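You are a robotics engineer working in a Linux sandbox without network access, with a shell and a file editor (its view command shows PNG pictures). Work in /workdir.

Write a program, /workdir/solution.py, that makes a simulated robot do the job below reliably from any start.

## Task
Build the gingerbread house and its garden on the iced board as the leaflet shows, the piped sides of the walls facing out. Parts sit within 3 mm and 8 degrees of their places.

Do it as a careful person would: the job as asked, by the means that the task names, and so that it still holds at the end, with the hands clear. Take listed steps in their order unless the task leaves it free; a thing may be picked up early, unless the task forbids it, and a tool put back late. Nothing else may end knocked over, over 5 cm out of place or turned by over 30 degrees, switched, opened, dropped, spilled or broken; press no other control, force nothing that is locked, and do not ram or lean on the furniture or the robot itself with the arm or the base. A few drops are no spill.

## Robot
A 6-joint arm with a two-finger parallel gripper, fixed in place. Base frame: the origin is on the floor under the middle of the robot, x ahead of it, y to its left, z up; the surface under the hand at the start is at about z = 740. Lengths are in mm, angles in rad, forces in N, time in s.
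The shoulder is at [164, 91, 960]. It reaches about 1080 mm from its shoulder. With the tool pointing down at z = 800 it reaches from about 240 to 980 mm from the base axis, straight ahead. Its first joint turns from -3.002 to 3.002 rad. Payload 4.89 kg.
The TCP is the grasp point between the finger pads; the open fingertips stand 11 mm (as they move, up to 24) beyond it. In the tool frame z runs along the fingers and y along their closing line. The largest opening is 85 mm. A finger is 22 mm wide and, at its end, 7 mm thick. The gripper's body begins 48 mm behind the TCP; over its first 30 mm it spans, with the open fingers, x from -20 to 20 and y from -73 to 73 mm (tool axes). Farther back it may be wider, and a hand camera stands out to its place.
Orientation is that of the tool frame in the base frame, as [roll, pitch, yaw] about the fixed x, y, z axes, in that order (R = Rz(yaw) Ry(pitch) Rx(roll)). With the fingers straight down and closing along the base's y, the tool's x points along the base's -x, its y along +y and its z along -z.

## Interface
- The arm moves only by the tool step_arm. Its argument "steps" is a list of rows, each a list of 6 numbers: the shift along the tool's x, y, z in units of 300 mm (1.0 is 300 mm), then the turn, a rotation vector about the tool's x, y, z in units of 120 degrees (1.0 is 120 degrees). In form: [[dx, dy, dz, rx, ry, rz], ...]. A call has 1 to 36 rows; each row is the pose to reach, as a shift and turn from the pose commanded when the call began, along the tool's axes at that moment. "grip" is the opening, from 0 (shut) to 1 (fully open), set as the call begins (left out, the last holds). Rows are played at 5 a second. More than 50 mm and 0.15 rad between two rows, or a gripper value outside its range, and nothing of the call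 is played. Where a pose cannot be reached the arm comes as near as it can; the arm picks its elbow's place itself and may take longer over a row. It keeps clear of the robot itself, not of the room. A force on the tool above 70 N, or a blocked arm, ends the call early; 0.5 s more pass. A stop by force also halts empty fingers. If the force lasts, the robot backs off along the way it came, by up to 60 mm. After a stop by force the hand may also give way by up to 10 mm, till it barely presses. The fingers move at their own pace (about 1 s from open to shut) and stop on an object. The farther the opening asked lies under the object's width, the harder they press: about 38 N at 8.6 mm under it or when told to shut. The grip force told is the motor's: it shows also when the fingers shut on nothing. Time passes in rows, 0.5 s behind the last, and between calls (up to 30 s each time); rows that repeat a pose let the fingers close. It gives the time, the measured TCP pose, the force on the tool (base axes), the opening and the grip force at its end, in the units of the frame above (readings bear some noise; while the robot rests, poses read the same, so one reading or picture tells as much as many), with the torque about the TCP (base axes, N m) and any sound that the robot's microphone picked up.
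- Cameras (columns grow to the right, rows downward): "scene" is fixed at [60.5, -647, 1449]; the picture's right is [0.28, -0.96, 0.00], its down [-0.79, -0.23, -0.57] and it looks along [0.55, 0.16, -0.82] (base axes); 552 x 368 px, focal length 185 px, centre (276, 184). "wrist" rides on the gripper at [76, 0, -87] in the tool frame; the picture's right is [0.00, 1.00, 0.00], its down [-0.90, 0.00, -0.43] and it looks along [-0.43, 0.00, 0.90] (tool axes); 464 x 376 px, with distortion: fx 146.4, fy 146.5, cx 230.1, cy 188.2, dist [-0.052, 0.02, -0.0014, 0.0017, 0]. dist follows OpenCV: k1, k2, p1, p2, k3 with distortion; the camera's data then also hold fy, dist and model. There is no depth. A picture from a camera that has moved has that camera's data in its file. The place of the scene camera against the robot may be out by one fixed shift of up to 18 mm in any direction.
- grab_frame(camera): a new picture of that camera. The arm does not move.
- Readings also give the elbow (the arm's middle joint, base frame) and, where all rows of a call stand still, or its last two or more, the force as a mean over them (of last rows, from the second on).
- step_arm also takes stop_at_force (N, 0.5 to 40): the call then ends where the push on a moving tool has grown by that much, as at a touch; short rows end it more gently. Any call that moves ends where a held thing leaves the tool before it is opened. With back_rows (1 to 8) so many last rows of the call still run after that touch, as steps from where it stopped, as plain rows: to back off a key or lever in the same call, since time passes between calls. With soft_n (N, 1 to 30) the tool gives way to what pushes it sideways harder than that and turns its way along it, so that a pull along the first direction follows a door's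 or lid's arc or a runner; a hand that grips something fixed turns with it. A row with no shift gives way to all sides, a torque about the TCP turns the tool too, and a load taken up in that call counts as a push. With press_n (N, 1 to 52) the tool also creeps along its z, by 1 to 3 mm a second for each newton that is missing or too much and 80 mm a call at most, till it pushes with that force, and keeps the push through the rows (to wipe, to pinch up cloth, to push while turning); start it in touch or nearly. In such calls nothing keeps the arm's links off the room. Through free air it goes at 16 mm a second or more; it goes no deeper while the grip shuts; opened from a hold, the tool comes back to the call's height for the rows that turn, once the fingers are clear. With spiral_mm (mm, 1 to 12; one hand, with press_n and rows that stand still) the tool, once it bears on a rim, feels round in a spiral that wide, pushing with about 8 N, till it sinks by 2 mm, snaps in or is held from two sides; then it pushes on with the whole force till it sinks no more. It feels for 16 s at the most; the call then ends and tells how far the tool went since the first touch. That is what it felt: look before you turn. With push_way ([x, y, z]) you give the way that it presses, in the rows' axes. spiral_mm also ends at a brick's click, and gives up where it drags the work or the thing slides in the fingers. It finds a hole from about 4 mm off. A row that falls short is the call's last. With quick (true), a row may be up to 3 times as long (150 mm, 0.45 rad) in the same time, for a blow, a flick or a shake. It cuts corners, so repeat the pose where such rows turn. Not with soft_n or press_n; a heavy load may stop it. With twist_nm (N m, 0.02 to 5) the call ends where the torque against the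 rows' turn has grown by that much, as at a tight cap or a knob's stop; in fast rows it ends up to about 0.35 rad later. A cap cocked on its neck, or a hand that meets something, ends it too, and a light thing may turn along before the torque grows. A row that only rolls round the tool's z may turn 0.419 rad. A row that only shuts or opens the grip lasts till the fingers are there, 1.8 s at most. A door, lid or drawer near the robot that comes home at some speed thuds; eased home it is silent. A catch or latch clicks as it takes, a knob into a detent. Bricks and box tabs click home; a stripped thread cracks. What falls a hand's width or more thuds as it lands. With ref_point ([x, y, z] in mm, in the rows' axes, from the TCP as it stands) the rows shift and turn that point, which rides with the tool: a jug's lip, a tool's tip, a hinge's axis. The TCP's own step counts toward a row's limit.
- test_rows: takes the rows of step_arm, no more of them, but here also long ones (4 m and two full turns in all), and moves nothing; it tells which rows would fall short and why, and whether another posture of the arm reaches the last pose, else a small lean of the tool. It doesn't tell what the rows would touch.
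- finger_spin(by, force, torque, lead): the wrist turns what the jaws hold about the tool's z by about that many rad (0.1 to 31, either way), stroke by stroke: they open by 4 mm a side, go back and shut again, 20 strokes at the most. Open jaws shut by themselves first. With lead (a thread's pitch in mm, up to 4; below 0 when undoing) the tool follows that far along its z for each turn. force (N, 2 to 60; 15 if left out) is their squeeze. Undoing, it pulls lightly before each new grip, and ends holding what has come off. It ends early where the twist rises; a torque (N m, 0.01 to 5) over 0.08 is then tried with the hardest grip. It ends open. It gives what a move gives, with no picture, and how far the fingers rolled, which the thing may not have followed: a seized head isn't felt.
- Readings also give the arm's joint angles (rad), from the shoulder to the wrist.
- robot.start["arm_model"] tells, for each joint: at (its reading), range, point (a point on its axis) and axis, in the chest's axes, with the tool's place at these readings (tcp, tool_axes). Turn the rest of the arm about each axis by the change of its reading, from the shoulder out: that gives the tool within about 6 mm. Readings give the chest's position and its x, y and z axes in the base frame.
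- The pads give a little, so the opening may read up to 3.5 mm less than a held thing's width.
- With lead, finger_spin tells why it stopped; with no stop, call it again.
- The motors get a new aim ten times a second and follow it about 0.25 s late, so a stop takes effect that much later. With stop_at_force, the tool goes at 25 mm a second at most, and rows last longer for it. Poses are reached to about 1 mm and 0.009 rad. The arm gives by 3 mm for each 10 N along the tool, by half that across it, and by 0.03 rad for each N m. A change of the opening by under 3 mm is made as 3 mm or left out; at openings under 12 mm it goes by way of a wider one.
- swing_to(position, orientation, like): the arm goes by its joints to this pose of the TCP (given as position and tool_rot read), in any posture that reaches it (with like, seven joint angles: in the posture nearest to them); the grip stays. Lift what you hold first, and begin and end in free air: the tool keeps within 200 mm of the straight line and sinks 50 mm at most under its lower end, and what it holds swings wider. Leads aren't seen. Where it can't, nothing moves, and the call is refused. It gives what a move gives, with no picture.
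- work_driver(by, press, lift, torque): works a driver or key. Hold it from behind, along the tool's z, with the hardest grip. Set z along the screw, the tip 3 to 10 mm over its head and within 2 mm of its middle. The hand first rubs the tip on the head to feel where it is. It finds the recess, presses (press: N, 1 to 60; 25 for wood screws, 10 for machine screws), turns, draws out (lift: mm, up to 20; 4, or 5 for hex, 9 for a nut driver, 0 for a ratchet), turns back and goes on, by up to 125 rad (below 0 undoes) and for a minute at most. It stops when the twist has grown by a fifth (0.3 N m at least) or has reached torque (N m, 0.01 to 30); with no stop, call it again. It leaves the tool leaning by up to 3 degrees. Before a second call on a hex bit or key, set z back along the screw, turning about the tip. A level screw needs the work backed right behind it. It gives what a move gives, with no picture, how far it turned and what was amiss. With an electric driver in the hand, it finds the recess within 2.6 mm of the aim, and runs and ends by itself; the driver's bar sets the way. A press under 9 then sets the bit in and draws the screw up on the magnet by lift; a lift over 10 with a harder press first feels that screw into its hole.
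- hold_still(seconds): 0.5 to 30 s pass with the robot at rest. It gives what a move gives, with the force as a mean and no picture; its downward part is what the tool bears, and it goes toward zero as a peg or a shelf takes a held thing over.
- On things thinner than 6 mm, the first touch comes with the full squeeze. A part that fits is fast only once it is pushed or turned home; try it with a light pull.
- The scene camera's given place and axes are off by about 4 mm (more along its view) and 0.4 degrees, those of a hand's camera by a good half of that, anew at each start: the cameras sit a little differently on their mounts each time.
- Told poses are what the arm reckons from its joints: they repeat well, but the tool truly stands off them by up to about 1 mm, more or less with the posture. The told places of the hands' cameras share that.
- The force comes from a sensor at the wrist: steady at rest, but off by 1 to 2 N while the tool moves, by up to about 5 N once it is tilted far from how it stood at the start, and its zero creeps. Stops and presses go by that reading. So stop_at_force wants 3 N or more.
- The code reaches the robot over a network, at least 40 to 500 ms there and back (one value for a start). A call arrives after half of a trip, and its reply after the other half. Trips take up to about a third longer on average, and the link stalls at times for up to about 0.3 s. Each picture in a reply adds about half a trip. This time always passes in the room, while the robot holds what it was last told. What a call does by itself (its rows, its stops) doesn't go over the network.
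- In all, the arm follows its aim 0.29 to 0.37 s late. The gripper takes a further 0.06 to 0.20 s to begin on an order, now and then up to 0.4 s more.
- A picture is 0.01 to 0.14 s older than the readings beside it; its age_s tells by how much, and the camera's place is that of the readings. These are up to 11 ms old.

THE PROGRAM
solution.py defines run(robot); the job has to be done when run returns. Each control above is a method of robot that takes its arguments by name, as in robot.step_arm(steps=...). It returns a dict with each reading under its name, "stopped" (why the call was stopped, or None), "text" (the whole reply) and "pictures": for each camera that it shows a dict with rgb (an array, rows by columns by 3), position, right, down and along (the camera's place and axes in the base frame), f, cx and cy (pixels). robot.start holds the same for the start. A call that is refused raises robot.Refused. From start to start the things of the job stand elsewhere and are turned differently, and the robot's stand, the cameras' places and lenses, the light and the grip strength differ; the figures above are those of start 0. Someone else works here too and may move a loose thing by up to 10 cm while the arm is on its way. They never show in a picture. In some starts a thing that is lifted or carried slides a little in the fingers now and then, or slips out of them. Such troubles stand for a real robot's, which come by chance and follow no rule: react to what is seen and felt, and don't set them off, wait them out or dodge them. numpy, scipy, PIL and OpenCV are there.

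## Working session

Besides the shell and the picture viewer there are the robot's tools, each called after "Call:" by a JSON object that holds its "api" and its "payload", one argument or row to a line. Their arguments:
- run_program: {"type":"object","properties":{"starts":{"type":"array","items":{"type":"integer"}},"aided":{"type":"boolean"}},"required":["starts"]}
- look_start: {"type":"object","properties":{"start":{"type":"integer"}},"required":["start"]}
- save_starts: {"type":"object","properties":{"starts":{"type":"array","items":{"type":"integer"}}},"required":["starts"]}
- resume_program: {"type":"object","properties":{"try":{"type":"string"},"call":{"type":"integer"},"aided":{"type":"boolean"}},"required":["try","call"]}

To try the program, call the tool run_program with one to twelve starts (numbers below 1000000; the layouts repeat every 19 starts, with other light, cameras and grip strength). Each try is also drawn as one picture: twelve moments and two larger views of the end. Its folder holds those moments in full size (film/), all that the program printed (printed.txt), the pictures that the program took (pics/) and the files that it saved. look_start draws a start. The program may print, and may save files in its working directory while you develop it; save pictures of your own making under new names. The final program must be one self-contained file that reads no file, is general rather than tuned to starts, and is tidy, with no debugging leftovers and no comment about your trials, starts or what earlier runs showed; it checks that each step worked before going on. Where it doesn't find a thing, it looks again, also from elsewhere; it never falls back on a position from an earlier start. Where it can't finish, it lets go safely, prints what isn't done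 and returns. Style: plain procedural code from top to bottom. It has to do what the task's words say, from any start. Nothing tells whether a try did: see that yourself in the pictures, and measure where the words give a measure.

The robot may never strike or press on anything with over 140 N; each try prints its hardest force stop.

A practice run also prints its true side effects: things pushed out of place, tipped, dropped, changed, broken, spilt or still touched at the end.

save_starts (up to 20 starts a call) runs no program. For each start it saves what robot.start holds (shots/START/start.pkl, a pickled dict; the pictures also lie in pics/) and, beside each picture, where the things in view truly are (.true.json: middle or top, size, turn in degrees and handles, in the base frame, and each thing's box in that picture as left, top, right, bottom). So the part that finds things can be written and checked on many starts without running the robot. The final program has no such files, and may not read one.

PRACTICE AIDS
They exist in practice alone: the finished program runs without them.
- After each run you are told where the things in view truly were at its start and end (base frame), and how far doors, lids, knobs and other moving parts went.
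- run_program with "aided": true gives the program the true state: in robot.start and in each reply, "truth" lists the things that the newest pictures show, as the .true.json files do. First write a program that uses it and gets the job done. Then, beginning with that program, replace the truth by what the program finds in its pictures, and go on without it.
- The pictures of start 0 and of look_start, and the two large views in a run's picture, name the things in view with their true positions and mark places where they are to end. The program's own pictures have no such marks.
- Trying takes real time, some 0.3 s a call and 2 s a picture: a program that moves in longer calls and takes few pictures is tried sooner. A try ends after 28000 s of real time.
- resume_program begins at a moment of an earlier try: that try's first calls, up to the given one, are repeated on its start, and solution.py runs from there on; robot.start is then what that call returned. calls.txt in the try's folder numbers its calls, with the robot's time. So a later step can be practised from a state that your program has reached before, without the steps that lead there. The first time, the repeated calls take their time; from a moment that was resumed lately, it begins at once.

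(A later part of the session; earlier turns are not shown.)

```bash
cd /workdir && wc -l dev/src/*.py && ls runs | tail -5
```

```text
  298 dev/src/a_model.py
  246 dev/src/b_vision.py
  277 dev/src/c_arm.py
  369 dev/src/d_find.py
  362 dev/src/e_plan.py
  232 dev/src/f_do.py
  177 dev/src/g_run.py
 1961 total
037_start266
037_start271
038_start271
039_start267
039_start274
```

```bash
cd /workdir && cat dev/src/e_plan.py
```

```text
# ---------------------------------------------------------------- the ways to hold a part

# Opposite points (x, z, x, z) on a plate's edge by which it can be taken when it lies flat.
EDGE_PAIRS = {
    'wall': [(x, 0, x, 66) for x in (0, 14, -14, 28, -28)],
    'window gable': [(52, 0, 59.5, 53), (-52, 0, -59.5, 53)],
    'doorway gable': [(52, 0, 59.5, 53), (-52, 0, -59.5, 53)],
    'door': [(-12, 24, 12, 24), (-12, 36, 12, 36), (0, 0, 0, 49.7)],
    'ridge': [(x, 0, x, 37) for x in (18, -18, 28, -28)],
    'forked tree': [(-23.5, 32, 23.5, 32), (-17.5, 52, 17.5, 52), (-30, 10, 30, 10), (6, 0, 6, 70), (-6, 0, -6, 70)],
    'pointed tree': [(-23.5, 22, 23.5, 22), (-17.5, 42, 17.5, 42), (-30, 0, 30, 0)],
    'man': [(-21, 44.5, 21, 44.5), (-14.5, 15, 14.5, 15), (-9.8, 58, 9.8, 58), (0, 0, 0, 67.3)],
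    'snowman': [(-14.3, 28, 14.3, 28), (-10, 48, 10, 48), (0, 0, 0, 63)],
    'fence': [(-40, 16, 40, 16), (-40, 28, 40, 28)] + [(x, 0, x, 38) for x in (0, 17, -17)],
}


def hold(cost, point, closing, approach, width, depth=0.0, aside=0.0, firm=False, rough=0):
    """A hold with fingers that close along one direction and point along another, given in the part's frame.

    The point lies between the pads, depth behind the fingertips and aside of their middle.
    A firm hold bears the full squeeze. A rough one (1) is good only for setting the part down for a better one,
    and one with the very corners of the fingers (2) is a last resort for that.
    """
    pinch = frame(point, np.column_stack([np.cross(closing, approach), closing, approach]))
    return {'cost': cost, 'pinch': pinch, 'hand': pinch @ at(-aside, 0, depth - tip_length(width)),
            'width': width, 'firm': firm, 'rough': rough}


def spun(vector, axis, degrees):
    return turned(axis, degrees * DEG)[:3, :3] @ vector


def face_holds(name):
    """Holds on a plate's faces, from all round it; the more of it between the pads, the better."""
    middle, body = centroid(name), SHAPES[name][0]
    pad = np.array([(x, back) for x in np.linspace(-10, 10, 11) for back in range(1, 36, 2)])
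    found = []
    for angle in range(0, 360, 15):
        approach = spun(-Z, Y, angle)
        across = np.cross(Y, approach)
        for offset in range(-48, 49, 6):
            strip = SKINS[name][abs((SKINS[name] - middle) @ across - offset) < 20] - middle
            for depth in (13.5, 17.5, 23, 29, 35) if len(strip) else ():
                tips = middle + offset * across + ((strip @ approach).min() + depth) * approach
                area = 4 * (body['distance'](tips + pad @ [across, -approach]) < 0).sum()
                if area > 110:
                    found.append(hold(500 / area + abs(offset) / 8, tips, Y, approach, 6, firm=True))
    return found


def edge_holds(name, pairs, normal):
    """Holds on opposite edges, with the fingers square to the face, leaning over it or along it."""
    # The lean, how far aside and behind the fingertips the edge's middle lies, and the cost.
    tips = [(0, aside, depth, cost) for aside in (0, 7, -7) for depth, cost in ((1.8, 0), (0.4, 4))]
    deep = [(lean, aside, depth, cost) for lean in (35, 45, 52, 80) for aside in (0, 5) for depth, cost in ((7, 0), (4.5, 1), (3, 2))]
    corners = [(lean, 11 - 1.8 * np.sin(lean * DEG), 1.8 * np.cos(lean * DEG), 0) for lean in (20, 35, 45, 52)]
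    ways = tips + [(side * lean, side * aside, depth, cost) for side in (1, -1) for lean, aside, depth, cost in deep + corners]
    found = []
    for a, b in np.array(pairs, float):
        closing, width, point = unit(b - a), np.linalg.norm(b - a), (a + b) / 2
        lever = np.linalg.norm(np.cross(centroid(name) - point, closing))
        for inward in (normal, -normal):
            found += [hold(2 + lever / 15 + cost + abs(aside) / 10, point, closing, spun(inward, closing, -lean), width, depth, aside,
                           rough=2 if abs(aside) > 8 else int(name != 'roof' or lean != 0)) for lean, aside, depth, cost in ways]
    return found


def wedge_holds():
    """Holds on a gable near its middle, with the fingers' edges on its foot and on a slope."""
    found = []
    for x, side, inward in ((x, side, inward) for x in (24, 32, 40) for side in (1, -1) for inward in (Y, -Y)):
        width = (47.3 + (55 - x) * np.tan(40 * DEG)) / np.cos(20 * DEG)
        closing = spun(Z, Y, 20 * side)
        point = x * side * X + (width * closing[2]) * Z - width / 2 * closing
        found.append(hold(x / 12, point, closing, inward, width, 1.8, 11 * side * inward[1], rough=1))
    return found


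def lollipop_holds(pose):
    """Holds on the ball, with the fingers closing level."""
    down = -pose[2, :3]
    level = X if down[2] > -0.95 else unit(np.cross(down, Y))
    found = []
    for turn in range(0, 180, 15):
        closing = spun(level, down, turn)
        found += [hold(5 * abs(closing[2]) + 25 / depth + abs(aside) / 6, 0 * Z, closing, spun(down, closing, lean), 18, depth, aside, firm=True)
                  for lean in (0, 15, -15, 30, -30, 40, -40, 50, -50)
                  for depth, aside in ((12, 0), (7, 0), (5, 5.5), (5, -5.5), (4, 7), (4, -7), (2.5, 0))]
    return found


def gumdrop_holds():
    """Holds on a roof's gumdrop, which let the tool lean against the roof's slope."""
    found = []
    for turn in range(0, 180, 15):
        closing = heading(turn * DEG)
        found += [hold(9 + abs(lean) / 10, (7.5 + 5 * np.sin(abs(lean) * DEG)) * Z, closing, spun(-Z, closing, lean), 18,
                       aside=-6 * np.sign(lean)) for lean in range(-35, 36, 5)]
    return found


@lru_cache(maxsize=None)
def fixed_holds(name):
    if name == 'roof':
        return edge_holds(name, [((x, -33, 3), (x, 33, 3)) for x in range(-48, 49, 12)], Z) + gumdrop_holds()
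    if name == 'chimney':
        return [hold(cost + extra, 4 * Z, closing, spun(-Z, closing, lean), width, depth)
                for cost, closing, width in ((0, X, 22), (1, Y, 20)) for lean in range(-180, 180, 5)
                for extra, depth in ((0, 4), (0.5, 1.5), (1, -0.5))]
    pairs = [((a, 0, b), (c, 0, d)) for a, b, c, d in EDGE_PAIRS[name]]
    return face_holds(name) + edge_holds(name, pairs, Y) + (wedge_holds() if 'gable' in name else [])


def holds(name, pose):
    """All holds on a part at a pose, each with the hand either way round."""
    found = lollipop_holds(pose) if name == 'lollipop' else fixed_holds(name)
    return found + [{**one, 'hand': one['hand'] * (-1, -1, 1, 1)} for one in found]


# ---------------------------------------------------------------- choosing a hold and a place

def opening_for(width):
    return min(width + 9, 85)


@lru_cache(maxsize=None)
def swept_hand(width):
    """Points of the open hand on its way in."""
    return np.vstack([hand_points(opening_for(width)) - Z * back for back in (0, 12, 28)])


def fits_hand(name, option):
    """Tells whether the hand gets round the part itself."""
    width = option['width']
    tips = [(x, side * width / 2, tip_length(width)) for x in range(-11, 12, 2) for side in (1, -1)]
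    return (distance_from(SHAPES[name], carry(option['hand'], swept_hand(width))) > 1
            and distance_from(SHAPES[name], carry(option['hand'], np.vstack([hand_points(width), tips]))) > -1.1)


def strain(tool, width, thing, heights, least=0.8):
    """A cost for the little room that the hand has at a pose, and for failures there; infinite if it cannot get there."""
    if not all(reachable(pose) for pose in (tool, raised(tool, 25), tool @ at(z=-40))) or height_over(heights, wrist_points(tool)) < 8:
        return np.inf
    room = clearance(carry(tool, np.vstack([swept_hand(width), hand_points(width)])), thing)
    if room < least:
        return np.inf
    failures = sum(separation(tool, failed) < 12 for failed in ROOM['failures'])
    return 4 / np.clip(room, 0.8, 8) + 3 * (abs(roll_of(tool) - np.pi) > 150 * DEG) + 4 * failures


def lean_cost(upright):
    """A cost for leaning the tool, given the cosine of its lean."""
    lean = np.arccos(np.clip(upright, -1, 1)) / DEG
    return np.where(lean < 58, (lean / 30) ** 2, np.inf)


def choose_hold(thing, pose, places, rough, shuffle=0.0):
    """The best plan to take a part from a pose and set it down at one of the places (cost, pose), or None."""
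    options = [option for option in holds(thing['name'], pose) if option['rough'] <= rough]
    hands, goals = np.array([option['hand'] for option in options]), np.array([goal for _, goal in places])
    bounds = (np.array([option['cost'] for option in options]) + RANDOM.uniform(0, shuffle, len(options))
              + lean_cost(-hands[:, :3, 2] @ pose[2, :3]) + lean_cost(-goals[:, 2, :3] @ hands[:, :3, 2].T)
              + np.array([[cost] for cost, _ in places])).T
    heights, best, least = skyline(thing), None, np.inf
    for k in np.argsort(bounds.min(1)):
        if bounds[k].min() + 1 >= least:
            break
        option, tool = options[k], pose @ hands[k]
        taking = strain(tool, option['width'], thing, heights)
        if taking == np.inf or not fits_hand(thing['name'], option):
            continue
        for g in np.argsort(bounds[k])[:40]:
            if bounds[k, g] + taking + 0.5 >= least:
                break
            there = goals[g] @ hands[k]
            cost = bounds[k, g] + taking + strain(there, option['width'], thing, heights) + abs(roll_of(tool) - roll_of(there)) / 10
            if cost < least:
                best, least = {**option, 'cost': cost, 'tool': tool, 'goal': goals[g]}, cost
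    return best


def stood(name, attitude):
    """The attitude moved to stand on the origin, and the length along x of what would be inside a slot."""
    skin = carry(attitude, SKINS[name])
    foot = skin[skin[:, 2] < skin[:, 2].min() + SLOT_DEPTH - 0.5]
    return at(*-(foot.min(0) + foot.max(0))[:2] / 2, -foot[:, 2].min()) @ attitude, np.ptp(foot[:, 0])


def side_stances(name):
    """The attitudes, other than on its foot, in which a flat part can stand in a slot along x."""
    if name == 'roof':
        return [pointing((0, 0, 0), Y, Z), pointing((0, 0, 0), Y, -Z)]
    hull = cv2.convexHull(SHAPES[name][0]['outline'])[:, 0] - centroid(name)[::2]
    sides = [(a, unit(b - a), np.linalg.norm(b - a)) for a, b in zip(hull, np.roll(hull, -1, 0))]
    return [turned(Y, np.arctan2(way[1], way[0])) for a, way, length in sides if 4 < -a @ way < length - 4 and way[0] < 0.99]


def if_free(thing, base, cost, pose):
    """A list with the place (cost, pose) on a rack or the board, or an empty one if other things are in the way."""
    skin = carry(pose, SKINS[thing['name']])
    room = min(distance_from(SHAPES[other['name']], carry(inv(other['pose']), skin))
               for other in WORLD if other is not thing and other is not base)
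    return [(cost + 15 / room + np.linalg.norm(pose[:3, 3] - thing['pose'][:3, 3]) / 300, pose)] if room > 5 else []


def slot_places(thing, attitudes):
    """The free slots of the racks in which a part can stand in one of the attitudes."""
    return [place for stance, foot in (stood(thing['name'], attitude) for attitude in attitudes)
            for rack in racks() for x, y, length, _ in SLOTS[rack['name']] if length > foot + 0.9 for yaw in (0, np.pi)
            for place in if_free(thing, rack, 6 * (length < foot + 8), rack['pose'] @ at(x, y, RACK_TOP - SLOT_DEPTH, yaw) @ stance)]


def flat_places(thing, attitudes):
    """The free places on the front of the racks and the board at which a part can lie in one of the attitudes."""
    spots = [(rack, x, -95) for rack in racks() for x in (-45, 0, 45)] + [(base, -5, -62) for base in bases() if base['name'] == 'board']
    return [place for stance, _ in (stood(thing['name'], attitude) for attitude in attitudes)
            for base, x, y in spots for yaw in range(0, 360, 30)
            for place in if_free(thing, base, 2 * (base['name'] == 'board'), base['pose'] @ at(x, y, TOPS[base['name']], yaw * DEG) @ stance)]


def overhanging_places(thing):
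    """The free places on the racks and the board at which a flat plate stands out over the edge, for a deep hold."""
    spots = [(rack, at(x, -150)) for rack in racks() for x in (-90, -30, 30, 90)]
    spots += [(rack, at(130 * side, -105, 0, side * np.pi / 2)) for rack in racks() for side in (1, -1)]
    spots += [(base, at(x, -120)) for base in bases() if base['name'] == 'board' for x in (-60, 0, 60)]
    width, _, height = np.ptp(CORNERS[thing['name']], axis=0)
    stances = [turned(X, np.pi / 2) @ turned(Y, turn * DEG) @ at(yaw=flip) @ at(*-centroid(thing['name']))
               for turn in ((90, -90) if width > height else (0,)) for flip in (0, np.pi)]
    return [place for stance in stances for base, edge in spots
            for place in if_free(thing, base, 2 * (base['name'] == 'board'), base['pose'] @ edge @ at(0, 5, TOPS[base['name']] + 3) @ stance)]


def parking_stages(thing):
    """Places at which a part can be set down for a new hold, in groups from the most useful one on."""
    name, resting = thing['name'], resting_attitudes(thing['name'])
    if name in PLATES:
        stages = [slot_places(thing, [at()]), slot_places(thing, side_stances(name)), overhanging_places(thing)]
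    elif name == 'roof':
        stages = [flat_places(thing, resting), slot_places(thing, side_stances(name))]
    elif name == 'chimney':
        stages = [flat_places(thing, resting[:1]), flat_places(thing, resting[1:])]
    else:
        places = [(cost, pose @ turn) for cost, pose in flat_places(thing, resting) for turn in symmetries(name)[::2]]
        stages = [places, [(cost, raised(pose, 5)) for cost, pose in places]]
    return [places for places in stages if places]


def symmetries(name):
    """The turns about its own z that leave a part as it is."""
    count = 1 if name in PIPED else 24 if name == 'lollipop' else 2
    return [at(yaw=2 * np.pi * k / count) for k in range(count)]


def pose_gap(name, first, second):
    """How far apart two poses of a part are: at its middle, and in angle."""
    middle = (CORNERS[name].min(0) + CORNERS[name].max(0)) / 2
    angle = min(np.linalg.norm(difference(first, second @ turn)[3:]) for turn in symmetries(name))
    if name == 'lollipop':
        angle = np.arccos(min(1, first[:3, 2] @ second[:3, 2]))
    return np.linalg.norm(carry(first, middle) - carry(second, middle)), angle


def own_frame(name, pose):
    """A part's pose as it would be found: a lollipop's x lies level."""
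    return pointing(pose[:3, 3], pose[:3, 2], np.cross(Z, pose[:3, 2])) if name == 'lollipop' else pose


def choose_detour(thing, pose, goals, stages, shuffle, rough, depth):
    """A plan that sets a part down where it can be taken on toward its goal, by up to depth more detours, or None."""
    name = thing['name']
    axes = slice(2, 3) if name == 'lollipop' else slice(0, 3)
    for rank, places in enumerate(stages):
        plans = []
        for _ in range(12):
            plan = len(plans) < 3 - 2 * depth and places and choose_hold(thing, pose, places, rough, shuffle)
            if not plan:
                break
            parked = own_frame(name, plan['goal'])
            ahead = [(goals, 0)] * (name not in PLATES or rank == 0) + [(better, rough) for better in stages[:rank]]
            onward = next(filter(None, (choose_hold(thing, parked, *target) for target in ahead)), None)
            onward = onward or depth and choose_detour(thing, parked, goals, stages, 0, rough, depth - 1)
            if onward:
                plans.append((plan['cost'] + onward['cost'], plan))
            places = [(cost, other) for cost, other in places
                      if np.linalg.norm(other[:3, 3] - parked[:3, 3]) > 100 or not np.allclose(other[:3, axes], parked[:3, axes], atol=0.1)]
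        if plans:
            return min(plans, key=lambda pair: pair[0])[1]
    return None


def choose_plan(thing, goal, shuffle):
    """A plan for the next move that brings a part toward its goal, or None; and whether that move ends at the goal.

    A plate goes to its goal only from a slot of a rack, where its piped side can be seen.
    """
    goals = [(0, goal @ turn) for turn in symmetries(thing['name'])]
    if thing['name'] not in PLATES or in_rack(thing):
        plan = choose_hold(thing, thing['pose'], goals, 0, shuffle)
        if plan:
            return plan, True
    if not choose_hold(thing, goal, goals, 0):
        return None, False
    stages = parking_stages(thing)
    detours = (choose_detour(thing, thing['pose'], goals, stages, shuffle, rough, depth) for rough in (1, 2) for depth in (0, 1))
    return next(filter(None, detours), None), False


def choose_parking(thing):
    """A plan that sets a part down out of the way, or None."""
    return next(filter(None, (choose_hold(thing, thing['pose'], places, 1) for places in parking_stages(thing))), None)


def freedom(thing, pose):
    """How far a part would lie from all else, also from what hangs over it; less where it lies across a step."""
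    corners = carry(pose, SKINS[thing['name']])
    levels = support_heights(corners)
    column = np.vstack([np.c_[corners[:, :2], levels + height] for height in range(12, 90, 15)])
    others = [other for other in WORLD if other is not thing and corners_of(other)[:, 2].max() > levels.max() + 1]
    room = min(distance_from(SHAPES[other['name']], carry(inv(other['pose']), column)) for other in others)
    return room - 15 * (np.ptp(levels) > 0) - 50 * (ground(corners).max() > TABLE)


def drag_ways(thing):
    """The level shifts that a part can make without meeting anything, those that free it most first."""
    skin = carry(raised(thing['pose'], 1.5), SKINS[thing['name']])
    least, ways = np.clip(clearance(skin, thing), -2, 1) - 0.4, []
    for angle in range(0, 360, 20):
        for length in range(5, 51, 5):
            way = length * heading(angle * DEG)
            if clearance(skin + way, thing) < least:
                break
            if length % 10 == 0 and length > 10:
                ways.append((freedom(thing, at(*way) @ thing['pose']) - length / 10 + RANDOM.random(), way))
    return [way for _, way in sorted(ways, key=lambda pair: -pair[0])]


def touches(thing, way):
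    """Poses at which the shut fingers bear on a part from above, the upright and central ones first."""
    bodies, middle, tip = SHAPES[thing['name']], middle_of(thing), hand_points(0)[hand_points(0)[:, 2] > 15]
    spots = [-7 * unit(way)] if thing['name'] == 'lollipop' else [0 * Z] + [r * heading(a * 45 * DEG) for r in (12, 24, 36) for a in range(8)]
    slants = [-Z] + [0.4 * heading(a * 45 * DEG) - Z for a in range(8)] * (thing['name'] != 'lollipop')
    for slant in slants:
        for spot in spots:
            for side in (way, -way, np.cross(Z, way), -np.cross(Z, way)):
                tool = pointing(np.r_[(middle + spot)[:2], corners_of(thing)[:, 2].max() + 3], slant, side) @ at(z=-tip_length(0))
                for _ in range(12):
                    gap = distance_from(bodies, carry(inv(thing['pose']) @ tool, tip))
                    tool = raised(tool, -gap)
                soft = [body for body in bodies if body['colour'] == RED]
                if abs(gap) < 0.5 and distance_from(soft, carry(inv(thing['pose']) @ tool, hand_points(0))) > 3:
                    yield tool


def choose_drag(thing):
    """A pose at which the shut fingers bear on a hemmed-in part, and a shift that draws it into the open; or None."""
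    heights = skyline(thing)
    for way in drag_ways(thing)[:12]:
        for tool in touches(thing, way):
            if all(strain(at(*way * share) @ tool, 0, thing, heights) < 3 for share in (0, 0.35, 0.7, 1)):
                return tool, way
    return None
```

```bash
cd /workdir && cat dev/src/f_do.py dev/src/g_run.py
```

```text
# ---------------------------------------------------------------- taking and setting down

def squeeze(robot, plan):
    """Closes the fingers, only lightly unless the hold is firm. Tells whether they have the part."""
    width = plan['width']
    if plan['firm']:
        set_fingers(robot, 0)
        return width - 4 < ARM['opening'] < width + 1.5
    for under, enough in ((5, 8), (8.1, 5)) if plan['rough'] else ((3.8, 3.5), (6.9, 3.5)):
        set_fingers(robot, width - under)
        if ARM['squeeze'] > enough:
            return ARM['opening'] < width + 3
    return False


def let_go(robot, width):
    ARM['held'] = None
    set_fingers(robot, opening_for(width))
    move(robot, ARM['aim'] @ at(z=-40), step=15, rest=0)


def seen_pose(thing, pose, pinch, view, swing):
    """The pose at which a view shows a part between the fingers, where it may have swung by up to so many degrees.

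    So near the camera the result is off by a steady amount, which a view before the grip tells.
    """
    angles = np.arange(-swing, swing + 1, 6)
    swings = np.array([pose @ pinch @ turned(Y, angle * DEG) @ inv(pinch) for angle in angles])
    scores = likeness(EDGES[thing['name']], [view], swings, 3) - abs(angles) / 700 + 0.05 * (angles == 0)
    before, thing['pose'] = thing['pose'], swings[scores.argmax()]
    share = refine(thing, [view], np.array([2, 1, 2, 0.03, 0.2, 0.03]), reaches=(4, 3, 2, 1.5, 1.5), pivot=pinch)
    seen, thing['pose'] = thing['pose'], before
    return seen if share > 0.25 else pose


def take(robot, thing, plan):
    """Grips a part. Tells whether that worked."""
    tool = plan['tool']
    if not travel(robot, tool @ at(z=-40), opening_for(plan['width'])) or not still_there(thing, snap(robot)):
        return False
    move(robot, tool, step=5, rest=2, free=True, stop_at_force=5)
    arrived = np.linalg.norm(difference(tool, ARM['pose'])[:3]) < 2
    if arrived and plan['rough']:
        ARM['bias'] = inv(seen_pose(thing, thing['pose'], plan['pinch'], snap(robot), 0)) @ thing['pose']
    if not arrived or not squeeze(robot, plan):
        let_go(robot, plan['width'])
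        return False
    ARM['grip'] = inv(tool @ nudges(difference(tool, ARM['pose']) * (1, 0, 1, 0, 1, 0))[0]) @ thing['pose']
    ARM['held'], ARM['goal'] = thing, plan['goal']
    return True


def bear_down(robot, tool, height, plan):
    """Lowers the held part toward a height over its goal until it bears on something. Gives the height reached."""
    move(robot, raised(tool, height), step=3 if plan['firm'] else 1.5, rest=2, stop_at_force=4)
    return ARM['pose'][2, 3] - tool[2, 3]


def sink(robot, tool, plan):
    """Lowers the held part toward its goal for as long as it yields. Gives the height over the goal."""
    height, before = bear_down(robot, tool, -1, plan), np.inf
    while 1.5 < height < before - 1:
        height, before = bear_down(robot, tool, -1, plan), height
    return height


def slide_in_fingers(robot, tool, height, gate, plan):
    """How far the held part has slid down, felt by touching the rim beside its first gate. Ends over that gate."""
    beside = at(*nearest_base(tool[:3, 3])['pose'][:3, :3] @ (3.5, 3.5, 0)) @ tool
    clear = gate + min(height, LONGEST_SLIDE) + 4
    move(robot, raised(tool, clear), raised(beside, clear), step=8)
    rim = gate + sink(robot, raised(beside, gate), plan)
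    move(robot, raised(beside, rim + 8), raised(tool, rim + 8), rest=2, free=True)
    return max(rim - gate, 0)


def spiral(robot, tool, height):
    """Feels round under a light push for the slot. Gives the tool's goal, moved to where the slot was found, or None."""
    down = ARM['aim'][:3, :3].T @ -Z
    take_reading(robot.step_arm(steps=[[0] * 6] * 5, press_n=6, spiral_mm=4, push_way=down.tolist()))
    reset_aim()
    check_hold()
    if ARM['pose'][2, 3] - tool[2, 3] > height - 2:
        return None
    corners = carry(ARM['grip'], CORNERS[ARM['held']['name']])
    foot = corners[corners @ down > (corners @ down).max() - 3].mean(0)
    return at(*(carry(ARM['pose'], foot) - carry(tool, foot))[:2]) @ tool


def peck(robot, tool, height, plan, count):
    """Tries spots ever farther off for the slot. Gives the tool's goal, moved to where the slot was found, or None."""
    spots = [(0.3 + 0.55 * np.sqrt(k)) * heading(2.4 * k) for k in range(1, count + 1)]
    if plan['rough']:
        spots = [nearest_base(tool[:3, 3])['pose'][:3, :3] @ (0.4 * np.sin(k), 0.3 * (k + 1) * (-1) ** k, 0) for k in range(1, 19)]
    for spot in spots:
        tried = at(*spot) @ tool
        move(robot, raised(ARM['aim'], 3), raised(tried, height + 3), rest=0)
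        reached = bear_down(robot, tried, height - 3.5, plan)
        if reached < height - 2.2:
            return tried
        height += (reached - height) / 3
    return None


def seat(robot, tool, gates, plan):
    """Lowers the held part to its goal. Tells whether it got in far enough to be let go.

    Gates are the heights over the goal at which the part has to find into a slot.
    """
    height, inside = sink(robot, tool, plan), 5 if plan['rough'] else 1.5
    if plan['firm'] and gates and height > gates[-1] - 1.5:
        tool = raised(tool, slide_in_fingers(robot, tool, height, gates[0], plan))
        height = sink(robot, tool, plan)
    for _ in gates:
        if height < gates[-1] - inside:
            break
        engaged = height < gates[0] - inside
        if plan['width'] == 6:
            tool = spiral(robot, tool, height)
        else:
            tool = peck(robot, tool, height, plan, 8 if engaged else 26)
        if tool is None:
            return engaged
        height = sink(robot, tool, plan)
    return not gates or height < gates[0] - inside


def gates_at(name, pose):
    """The gates of a place that is at most in a slot of a rack or the board."""
    corners = carry(pose, CORNERS[name])
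    return [SLOT_DEPTH] if (corners[:, 2] - support_heights(corners)).min() < -6 else []


def set_down(robot, goal, gates, plan):
    """Carries the held part to a pose and lowers it there. Tells whether it may be let go."""
    thing, base = ARM['held'], nearest_base(goal[:3, 3])
    place, hover = inv(base['pose']) @ goal, max(gates, default=8) + 12
    tool, searched = goal @ inv(ARM['grip']), False
    for _ in range(4):
        if not travel(robot, overhead(tool, tool[2, 3] + hover + LONGEST_SLIDE - 6)):
            return False
        view, thing['pose'], before = snap(robot), ARM['pose'] @ ARM['grip'], tool
        if plan['rough']:
            seen = seen_pose(thing, ARM['pose'] @ ARM['grip'] @ inv(ARM['bias']), plan['pinch'], view, 90)
            ARM['grip'] = inv(ARM['pose']) @ seen @ ARM['bias']
        settled = fit_base(base, [view], 0.5) or searched
        if not settled:
            searched = find_again(robot, base)
        tool = base['pose'] @ place @ inv(ARM['grip'])
        if settled and separation(before, tool) < 2.5:
            break
        if strain(tool, plan['width'], thing, skyline(thing), -2) == np.inf:
            return False
    else:
        return False
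    move(robot, raised(tool, hover), step=5, rest=2, free=True, stop_at_force=5)
    seated = seat(robot, tool, gates, plan)
    thing['pose'] = base['pose'] @ place
    if not seated:
        move(robot, raised(ARM['aim'], hover), step=8)
    return seated


def transfer(robot, thing, plan, gates):
    """Takes a part and sets it down as planned, or else puts it back. Tells whether it is at the plan's goal."""
    origin = thing['pose']
    if not take(robot, thing, plan):
        ROOM['failures'].append(plan['tool'])
        return False
    thing['base'] = None
    move(robot, raised(plan['tool'], 16), step=8, rest=0)
    arrived = set_down(robot, plan['goal'], gates, plan)
    if not arrived:
        ROOM['failures'].append(plan['goal'] @ plan['hand'])
        if not set_down(robot, origin, gates_at(thing['name'], origin), plan):
            put_down_here(robot)
    let_go(robot, plan['width'])
    return arrived


def straighten(robot, lollipop, goal):
    """Sets a lollipop that leans in its hole upright."""
    upright = at(*(goal - lollipop['pose'])[:2, 3] / 8) @ goal
    plan = choose_hold(lollipop, lollipop['pose'], [(0, pointing(upright[:3, 3], Z, lollipop['pose'][:3, 0]))], 0)
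    if plan and take(robot, lollipop, plan):
        move(robot, plan['goal'] @ inv(ARM['grip']), step=1.5, rest=3, stop_at_force=5)
        lollipop['pose'] = plan['goal']
        let_go(robot, plan['width'])


def drag(robot, thing):
    """Draws a part that cannot be gripped where it lies into the open, under the fingertips. Tells whether that was tried."""
    plan = choose_drag(thing)
    if not plan or not travel(robot, plan[0] @ at(z=-40), 0):
        return False
    tool, way = plan
    move(robot, tool @ at(z=-5), step=5, free=True, stop_at_force=4)
    move(robot, raised(tool, -4), step=1.5, rest=2, stop_at_force=3)
    down = ARM['aim'][:3, :3].T @ -Z
    move(robot, at(*way) @ ARM['aim'], step=2.5, press_n=4, push_way=down.tolist())
    reset_aim()
    move(robot, raised(ARM['aim'], 5), raised(ARM['aim'], 5) @ at(z=-40), step=10)
    thing['pose'], thing['base'] = at(*way * 0.75) @ thing['pose'], None
    return True


def put_aside(robot, thing):
    """Moves a part that is in the way to a free place."""
    thing = locate(robot, thing)
    if thing:
        plan = choose_parking(thing)
        if plan and transfer(robot, thing, plan, gates_at(thing['name'], plan['goal'])) or drag(robot, thing):
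            locate(robot, thing)


def put_down_here(robot):
    """Lowers the held part until it bears on whatever is under it."""
    lowest = carry(ARM['pose'] @ ARM['grip'], CORNERS[ARM['held']['name']])[:, 2].min()
    move(robot, raised(ARM['aim'], TABLE - lowest), step=3, stop_at_force=4)
    ARM['held']['pose'] = ARM['pose'] @ ARM['grip']


def seek_dropped(robot):
    """Looks for the part that has just left the fingers; at last at its goal, where it may have fallen into place."""
    thing, ARM['held'] = ARM['held'], None
    spot = carry(ARM['pose'] @ ARM['grip'], centroid(thing['name']))
    forget(thing)
    move(robot, overhead(ARM['aim'], ARM['aim'][2, 3] + 40), step=20, grip=opening_for(max(ARM['opening'], 33)) / 85)
    if not seek(robot, thing['name'], spot) and examine(robot, thing['name'], ARM['goal']):
        ROOM['missing'].discard(thing['name'])


# ---------------------------------------------------------------- the job

def roof_place(side):
    return at(29.9 * side, 50, 88.4) @ turned(Y, 40 * DEG * side) @ at(yaw=np.pi / 2)


# The leaflet's steps: the part, its place on the board, and the heights over that place at which
# it has to find into a slot.
LEAFLET = [
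    ('wall', at(38, 50, 10, 90 * DEG), [10]),
    ('wall', at(-38, 50, 10, -90 * DEG), [10]),
    ('window gable', at(0, 90, 20, 180 * DEG), [56, 28]),
    ('doorway gable', at(0, 10, 20), [56, 28]),
    ('door', at(19, -14, 10, 90 * DEG), [10]),
    ('roof', roof_place(1), []),
    ('roof', roof_place(-1), []),
    ('ridge', at(0, 50, 92.5, 90 * DEG), [17.5, 7]),
    ('chimney', at(0, 50, 132), [15, 10, 5]),
    ('forked tree', at(110, 60, 10), [10]),
    ('forked tree', at(-110, 60, 10), [10]),
    ('pointed tree', at(110, 60, 20, 90 * DEG), [60, 30]),
    ('pointed tree', at(-110, 60, 20, 90 * DEG), [60, 30]),
    ('snowman', at(112, -30, 10), [10]),
    ('man', at(62, -45, 10), [10]),
    ('man', at(-75, -45, 10), [10]),
    ('lollipop', at(26, -100, 51), [10]),
    ('lollipop', at(-26, -100, 51), [10]),
    ('fence', at(95, -100, 10), [10]),
    ('fence', at(-95, -100, 10), [10]),
]
# For the steps that build on others: those others.
COMES_AFTER = {2: (0, 1), 3: (0, 1), 5: (2, 3), 6: (2, 3), 7: (5, 6), 8: (5, 6, 7), 11: (9,), 12: (10,)}
# A failed go at a step counts as so many setbacks, a drop as one.
FAILURE = 8


def survey(robot):
    """Finds the board, the racks and the loose parts. Gives the board."""
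    board, views = find_board(robot)
    for name in RACK_SLOTS:
        find_rack(robot, name, board, views)
    fence_off_leaflet()
    for name, count in (('roof', 2), ('lollipop', 2), ('chimney', 1)):
        find_loose(robot, name, count, views)
    return board


def is_at(thing, goal):
    distance, angle = pose_gap(thing['name'], thing['pose'], goal)
    return distance < 3 and angle < 8 * DEG


def unused(done):
    """The parts that are known and not built in."""
    return [thing for thing in WORLD if thing['name'] not in SLOTS and all(thing is not used for used in done.values())]


def clear_way(robot, board, step, done):
    """Takes off what has to come after a step, and moves other parts away from its place."""
    for later in sorted(done, reverse=True):
        if step in COMES_AFTER.get(later, ()):
            put_aside(robot, done.pop(later))
    name, place, _ = LEAFLET[step]
    column = np.vstack([carry(board['pose'] @ raised(place, height), SKINS[name]) for height in (0, 30, 60)])
    for thing in unused(done):
        if thing['name'] != name and distance_from(SHAPES[thing['name']], carry(inv(thing['pose']), column)) < 15:
            put_aside(robot, thing)


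def choose_part(robot, name, goal, done, turn):
    """Finds a part for a step: the nearest one, or in turn the others. Gives it, or None."""
    spares = sorted((thing for thing in unused(done) if thing['name'] == name),
                    key=lambda spare: np.linalg.norm((spare['pose'] - goal)[:3, 3]))
    if spares:
        return locate(robot, spares[turn % len(spares)])
    return seek(robot, name, goal[:3, 3])


def build(robot, board, step, done, setbacks):
    """Does one step of the leaflet. Tells whether its part has been seen in its place."""
    name, place, gates = LEAFLET[step]
    clear_way(robot, board, step, done)
    thing = choose_part(robot, name, board['pose'] @ place, done, setbacks // FAILURE)
    misses = straightened = 0
    for _ in range(20):
        if thing is None or misses > 5:
            break
        goal = board['pose'] @ place
        fence_off_leaflet()
        if is_at(thing, goal):
            thing['base'] = board
            if name != 'lollipop' or straightened == 2 or pose_gap(name, thing['pose'], goal)[1] < 2.5 * DEG:
                done[step] = thing
                return True
            straighten(robot, thing, goal)
            straightened += 1
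        else:
            plan, last = choose_plan(thing, goal, misses + setbacks % FAILURE // 2)
            if (not plan or misses == 2) and drag(robot, thing):
                misses += 1
            elif plan and transfer(robot, thing, plan, gates if last else gates_at(name, plan['goal'])):
                thing['base'] = board if last else None
            else:
                misses += 1 if plan else 3
        thing = locate(robot, thing)
    return False


def review(robot, board, done):
    """Looks over the board. Opens the steps again whose parts are no longer in their places, and gives them."""
    for _ in range(2):
        views = [view for y in (-70, 50)
                 for view in look_twice(robot, carry(board['pose'], (0, y, 0)), TABLE + 290, yaw_of(board['pose']) + np.pi / 2)]
        if fit_base(board, views, 2) or not find_again(robot, board):
            break
    amiss = []
    for step in sorted(done, reverse=True):
        name, place, gates = LEAFLET[step]
        if gates and any(step in COMES_AFTER.get(other, ()) for other in done):
            continue
        thing = done[step]
        refine(thing, views, FREE * (1, 1, 1, 0.3, 0.3, 0.3))
        if coverage(thing, views) < 0.35 or not is_at(thing, board['pose'] @ place):
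            thing = done[step] = locate(robot, thing)
            if thing and is_at(thing, board['pose'] @ place):
                thing['base'] = board
            else:
                del done[step]
                amiss.append(step)
    return amiss


def build_all(robot, done):
    """Follows the leaflet. A step that cannot be done at once is tried again after the others."""
    board, setbacks = survey(robot), np.zeros(len(LEAFLET), int)
    while True:
        steps = [step for step in range(len(LEAFLET)) if step not in done and setbacks[step] < 3 * FAILURE
                 and all(other in done for other in COMES_AFTER.get(step, ()))]
        step = min(steps, key=lambda step: setbacks[step] // FAILURE, default=None)
        try:
            if not steps:
                amiss = review(robot, board, done)
                if not amiss:
                    return
                setbacks[amiss] += FAILURE // 2
            elif not build(robot, board, step, done, setbacks[step]):
                setbacks[step] += FAILURE
        except Dropped:
            setbacks[step] += 1
            seek_dropped(robot)
            review(robot, board, done)


def stop_safely(robot):
    """Sets down what is held, and lifts the hand clear."""
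    try:
        if ARM['held']:
            put_down_here(robot)
    except Dropped:
        pass
    if ARM['held']:
        let_go(robot, ARM['opening'])
    move(robot, overhead(ARM['aim'], TABLE + 250))


def run(robot):
    WORLD.clear()
    take_reading(robot.start)
    reset_aim()
    done = {}
    try:
        build_all(robot, done)
    except (Failed, robot.Refused) as trouble:
        print('Stopped:', trouble)
    stop_safely(robot)
    left = [name for step, (name, _, _) in enumerate(LEAFLET) if step not in done]
    print('Not in place: ' + ', '.join(left) if left else 'The house and its garden are built.')
```

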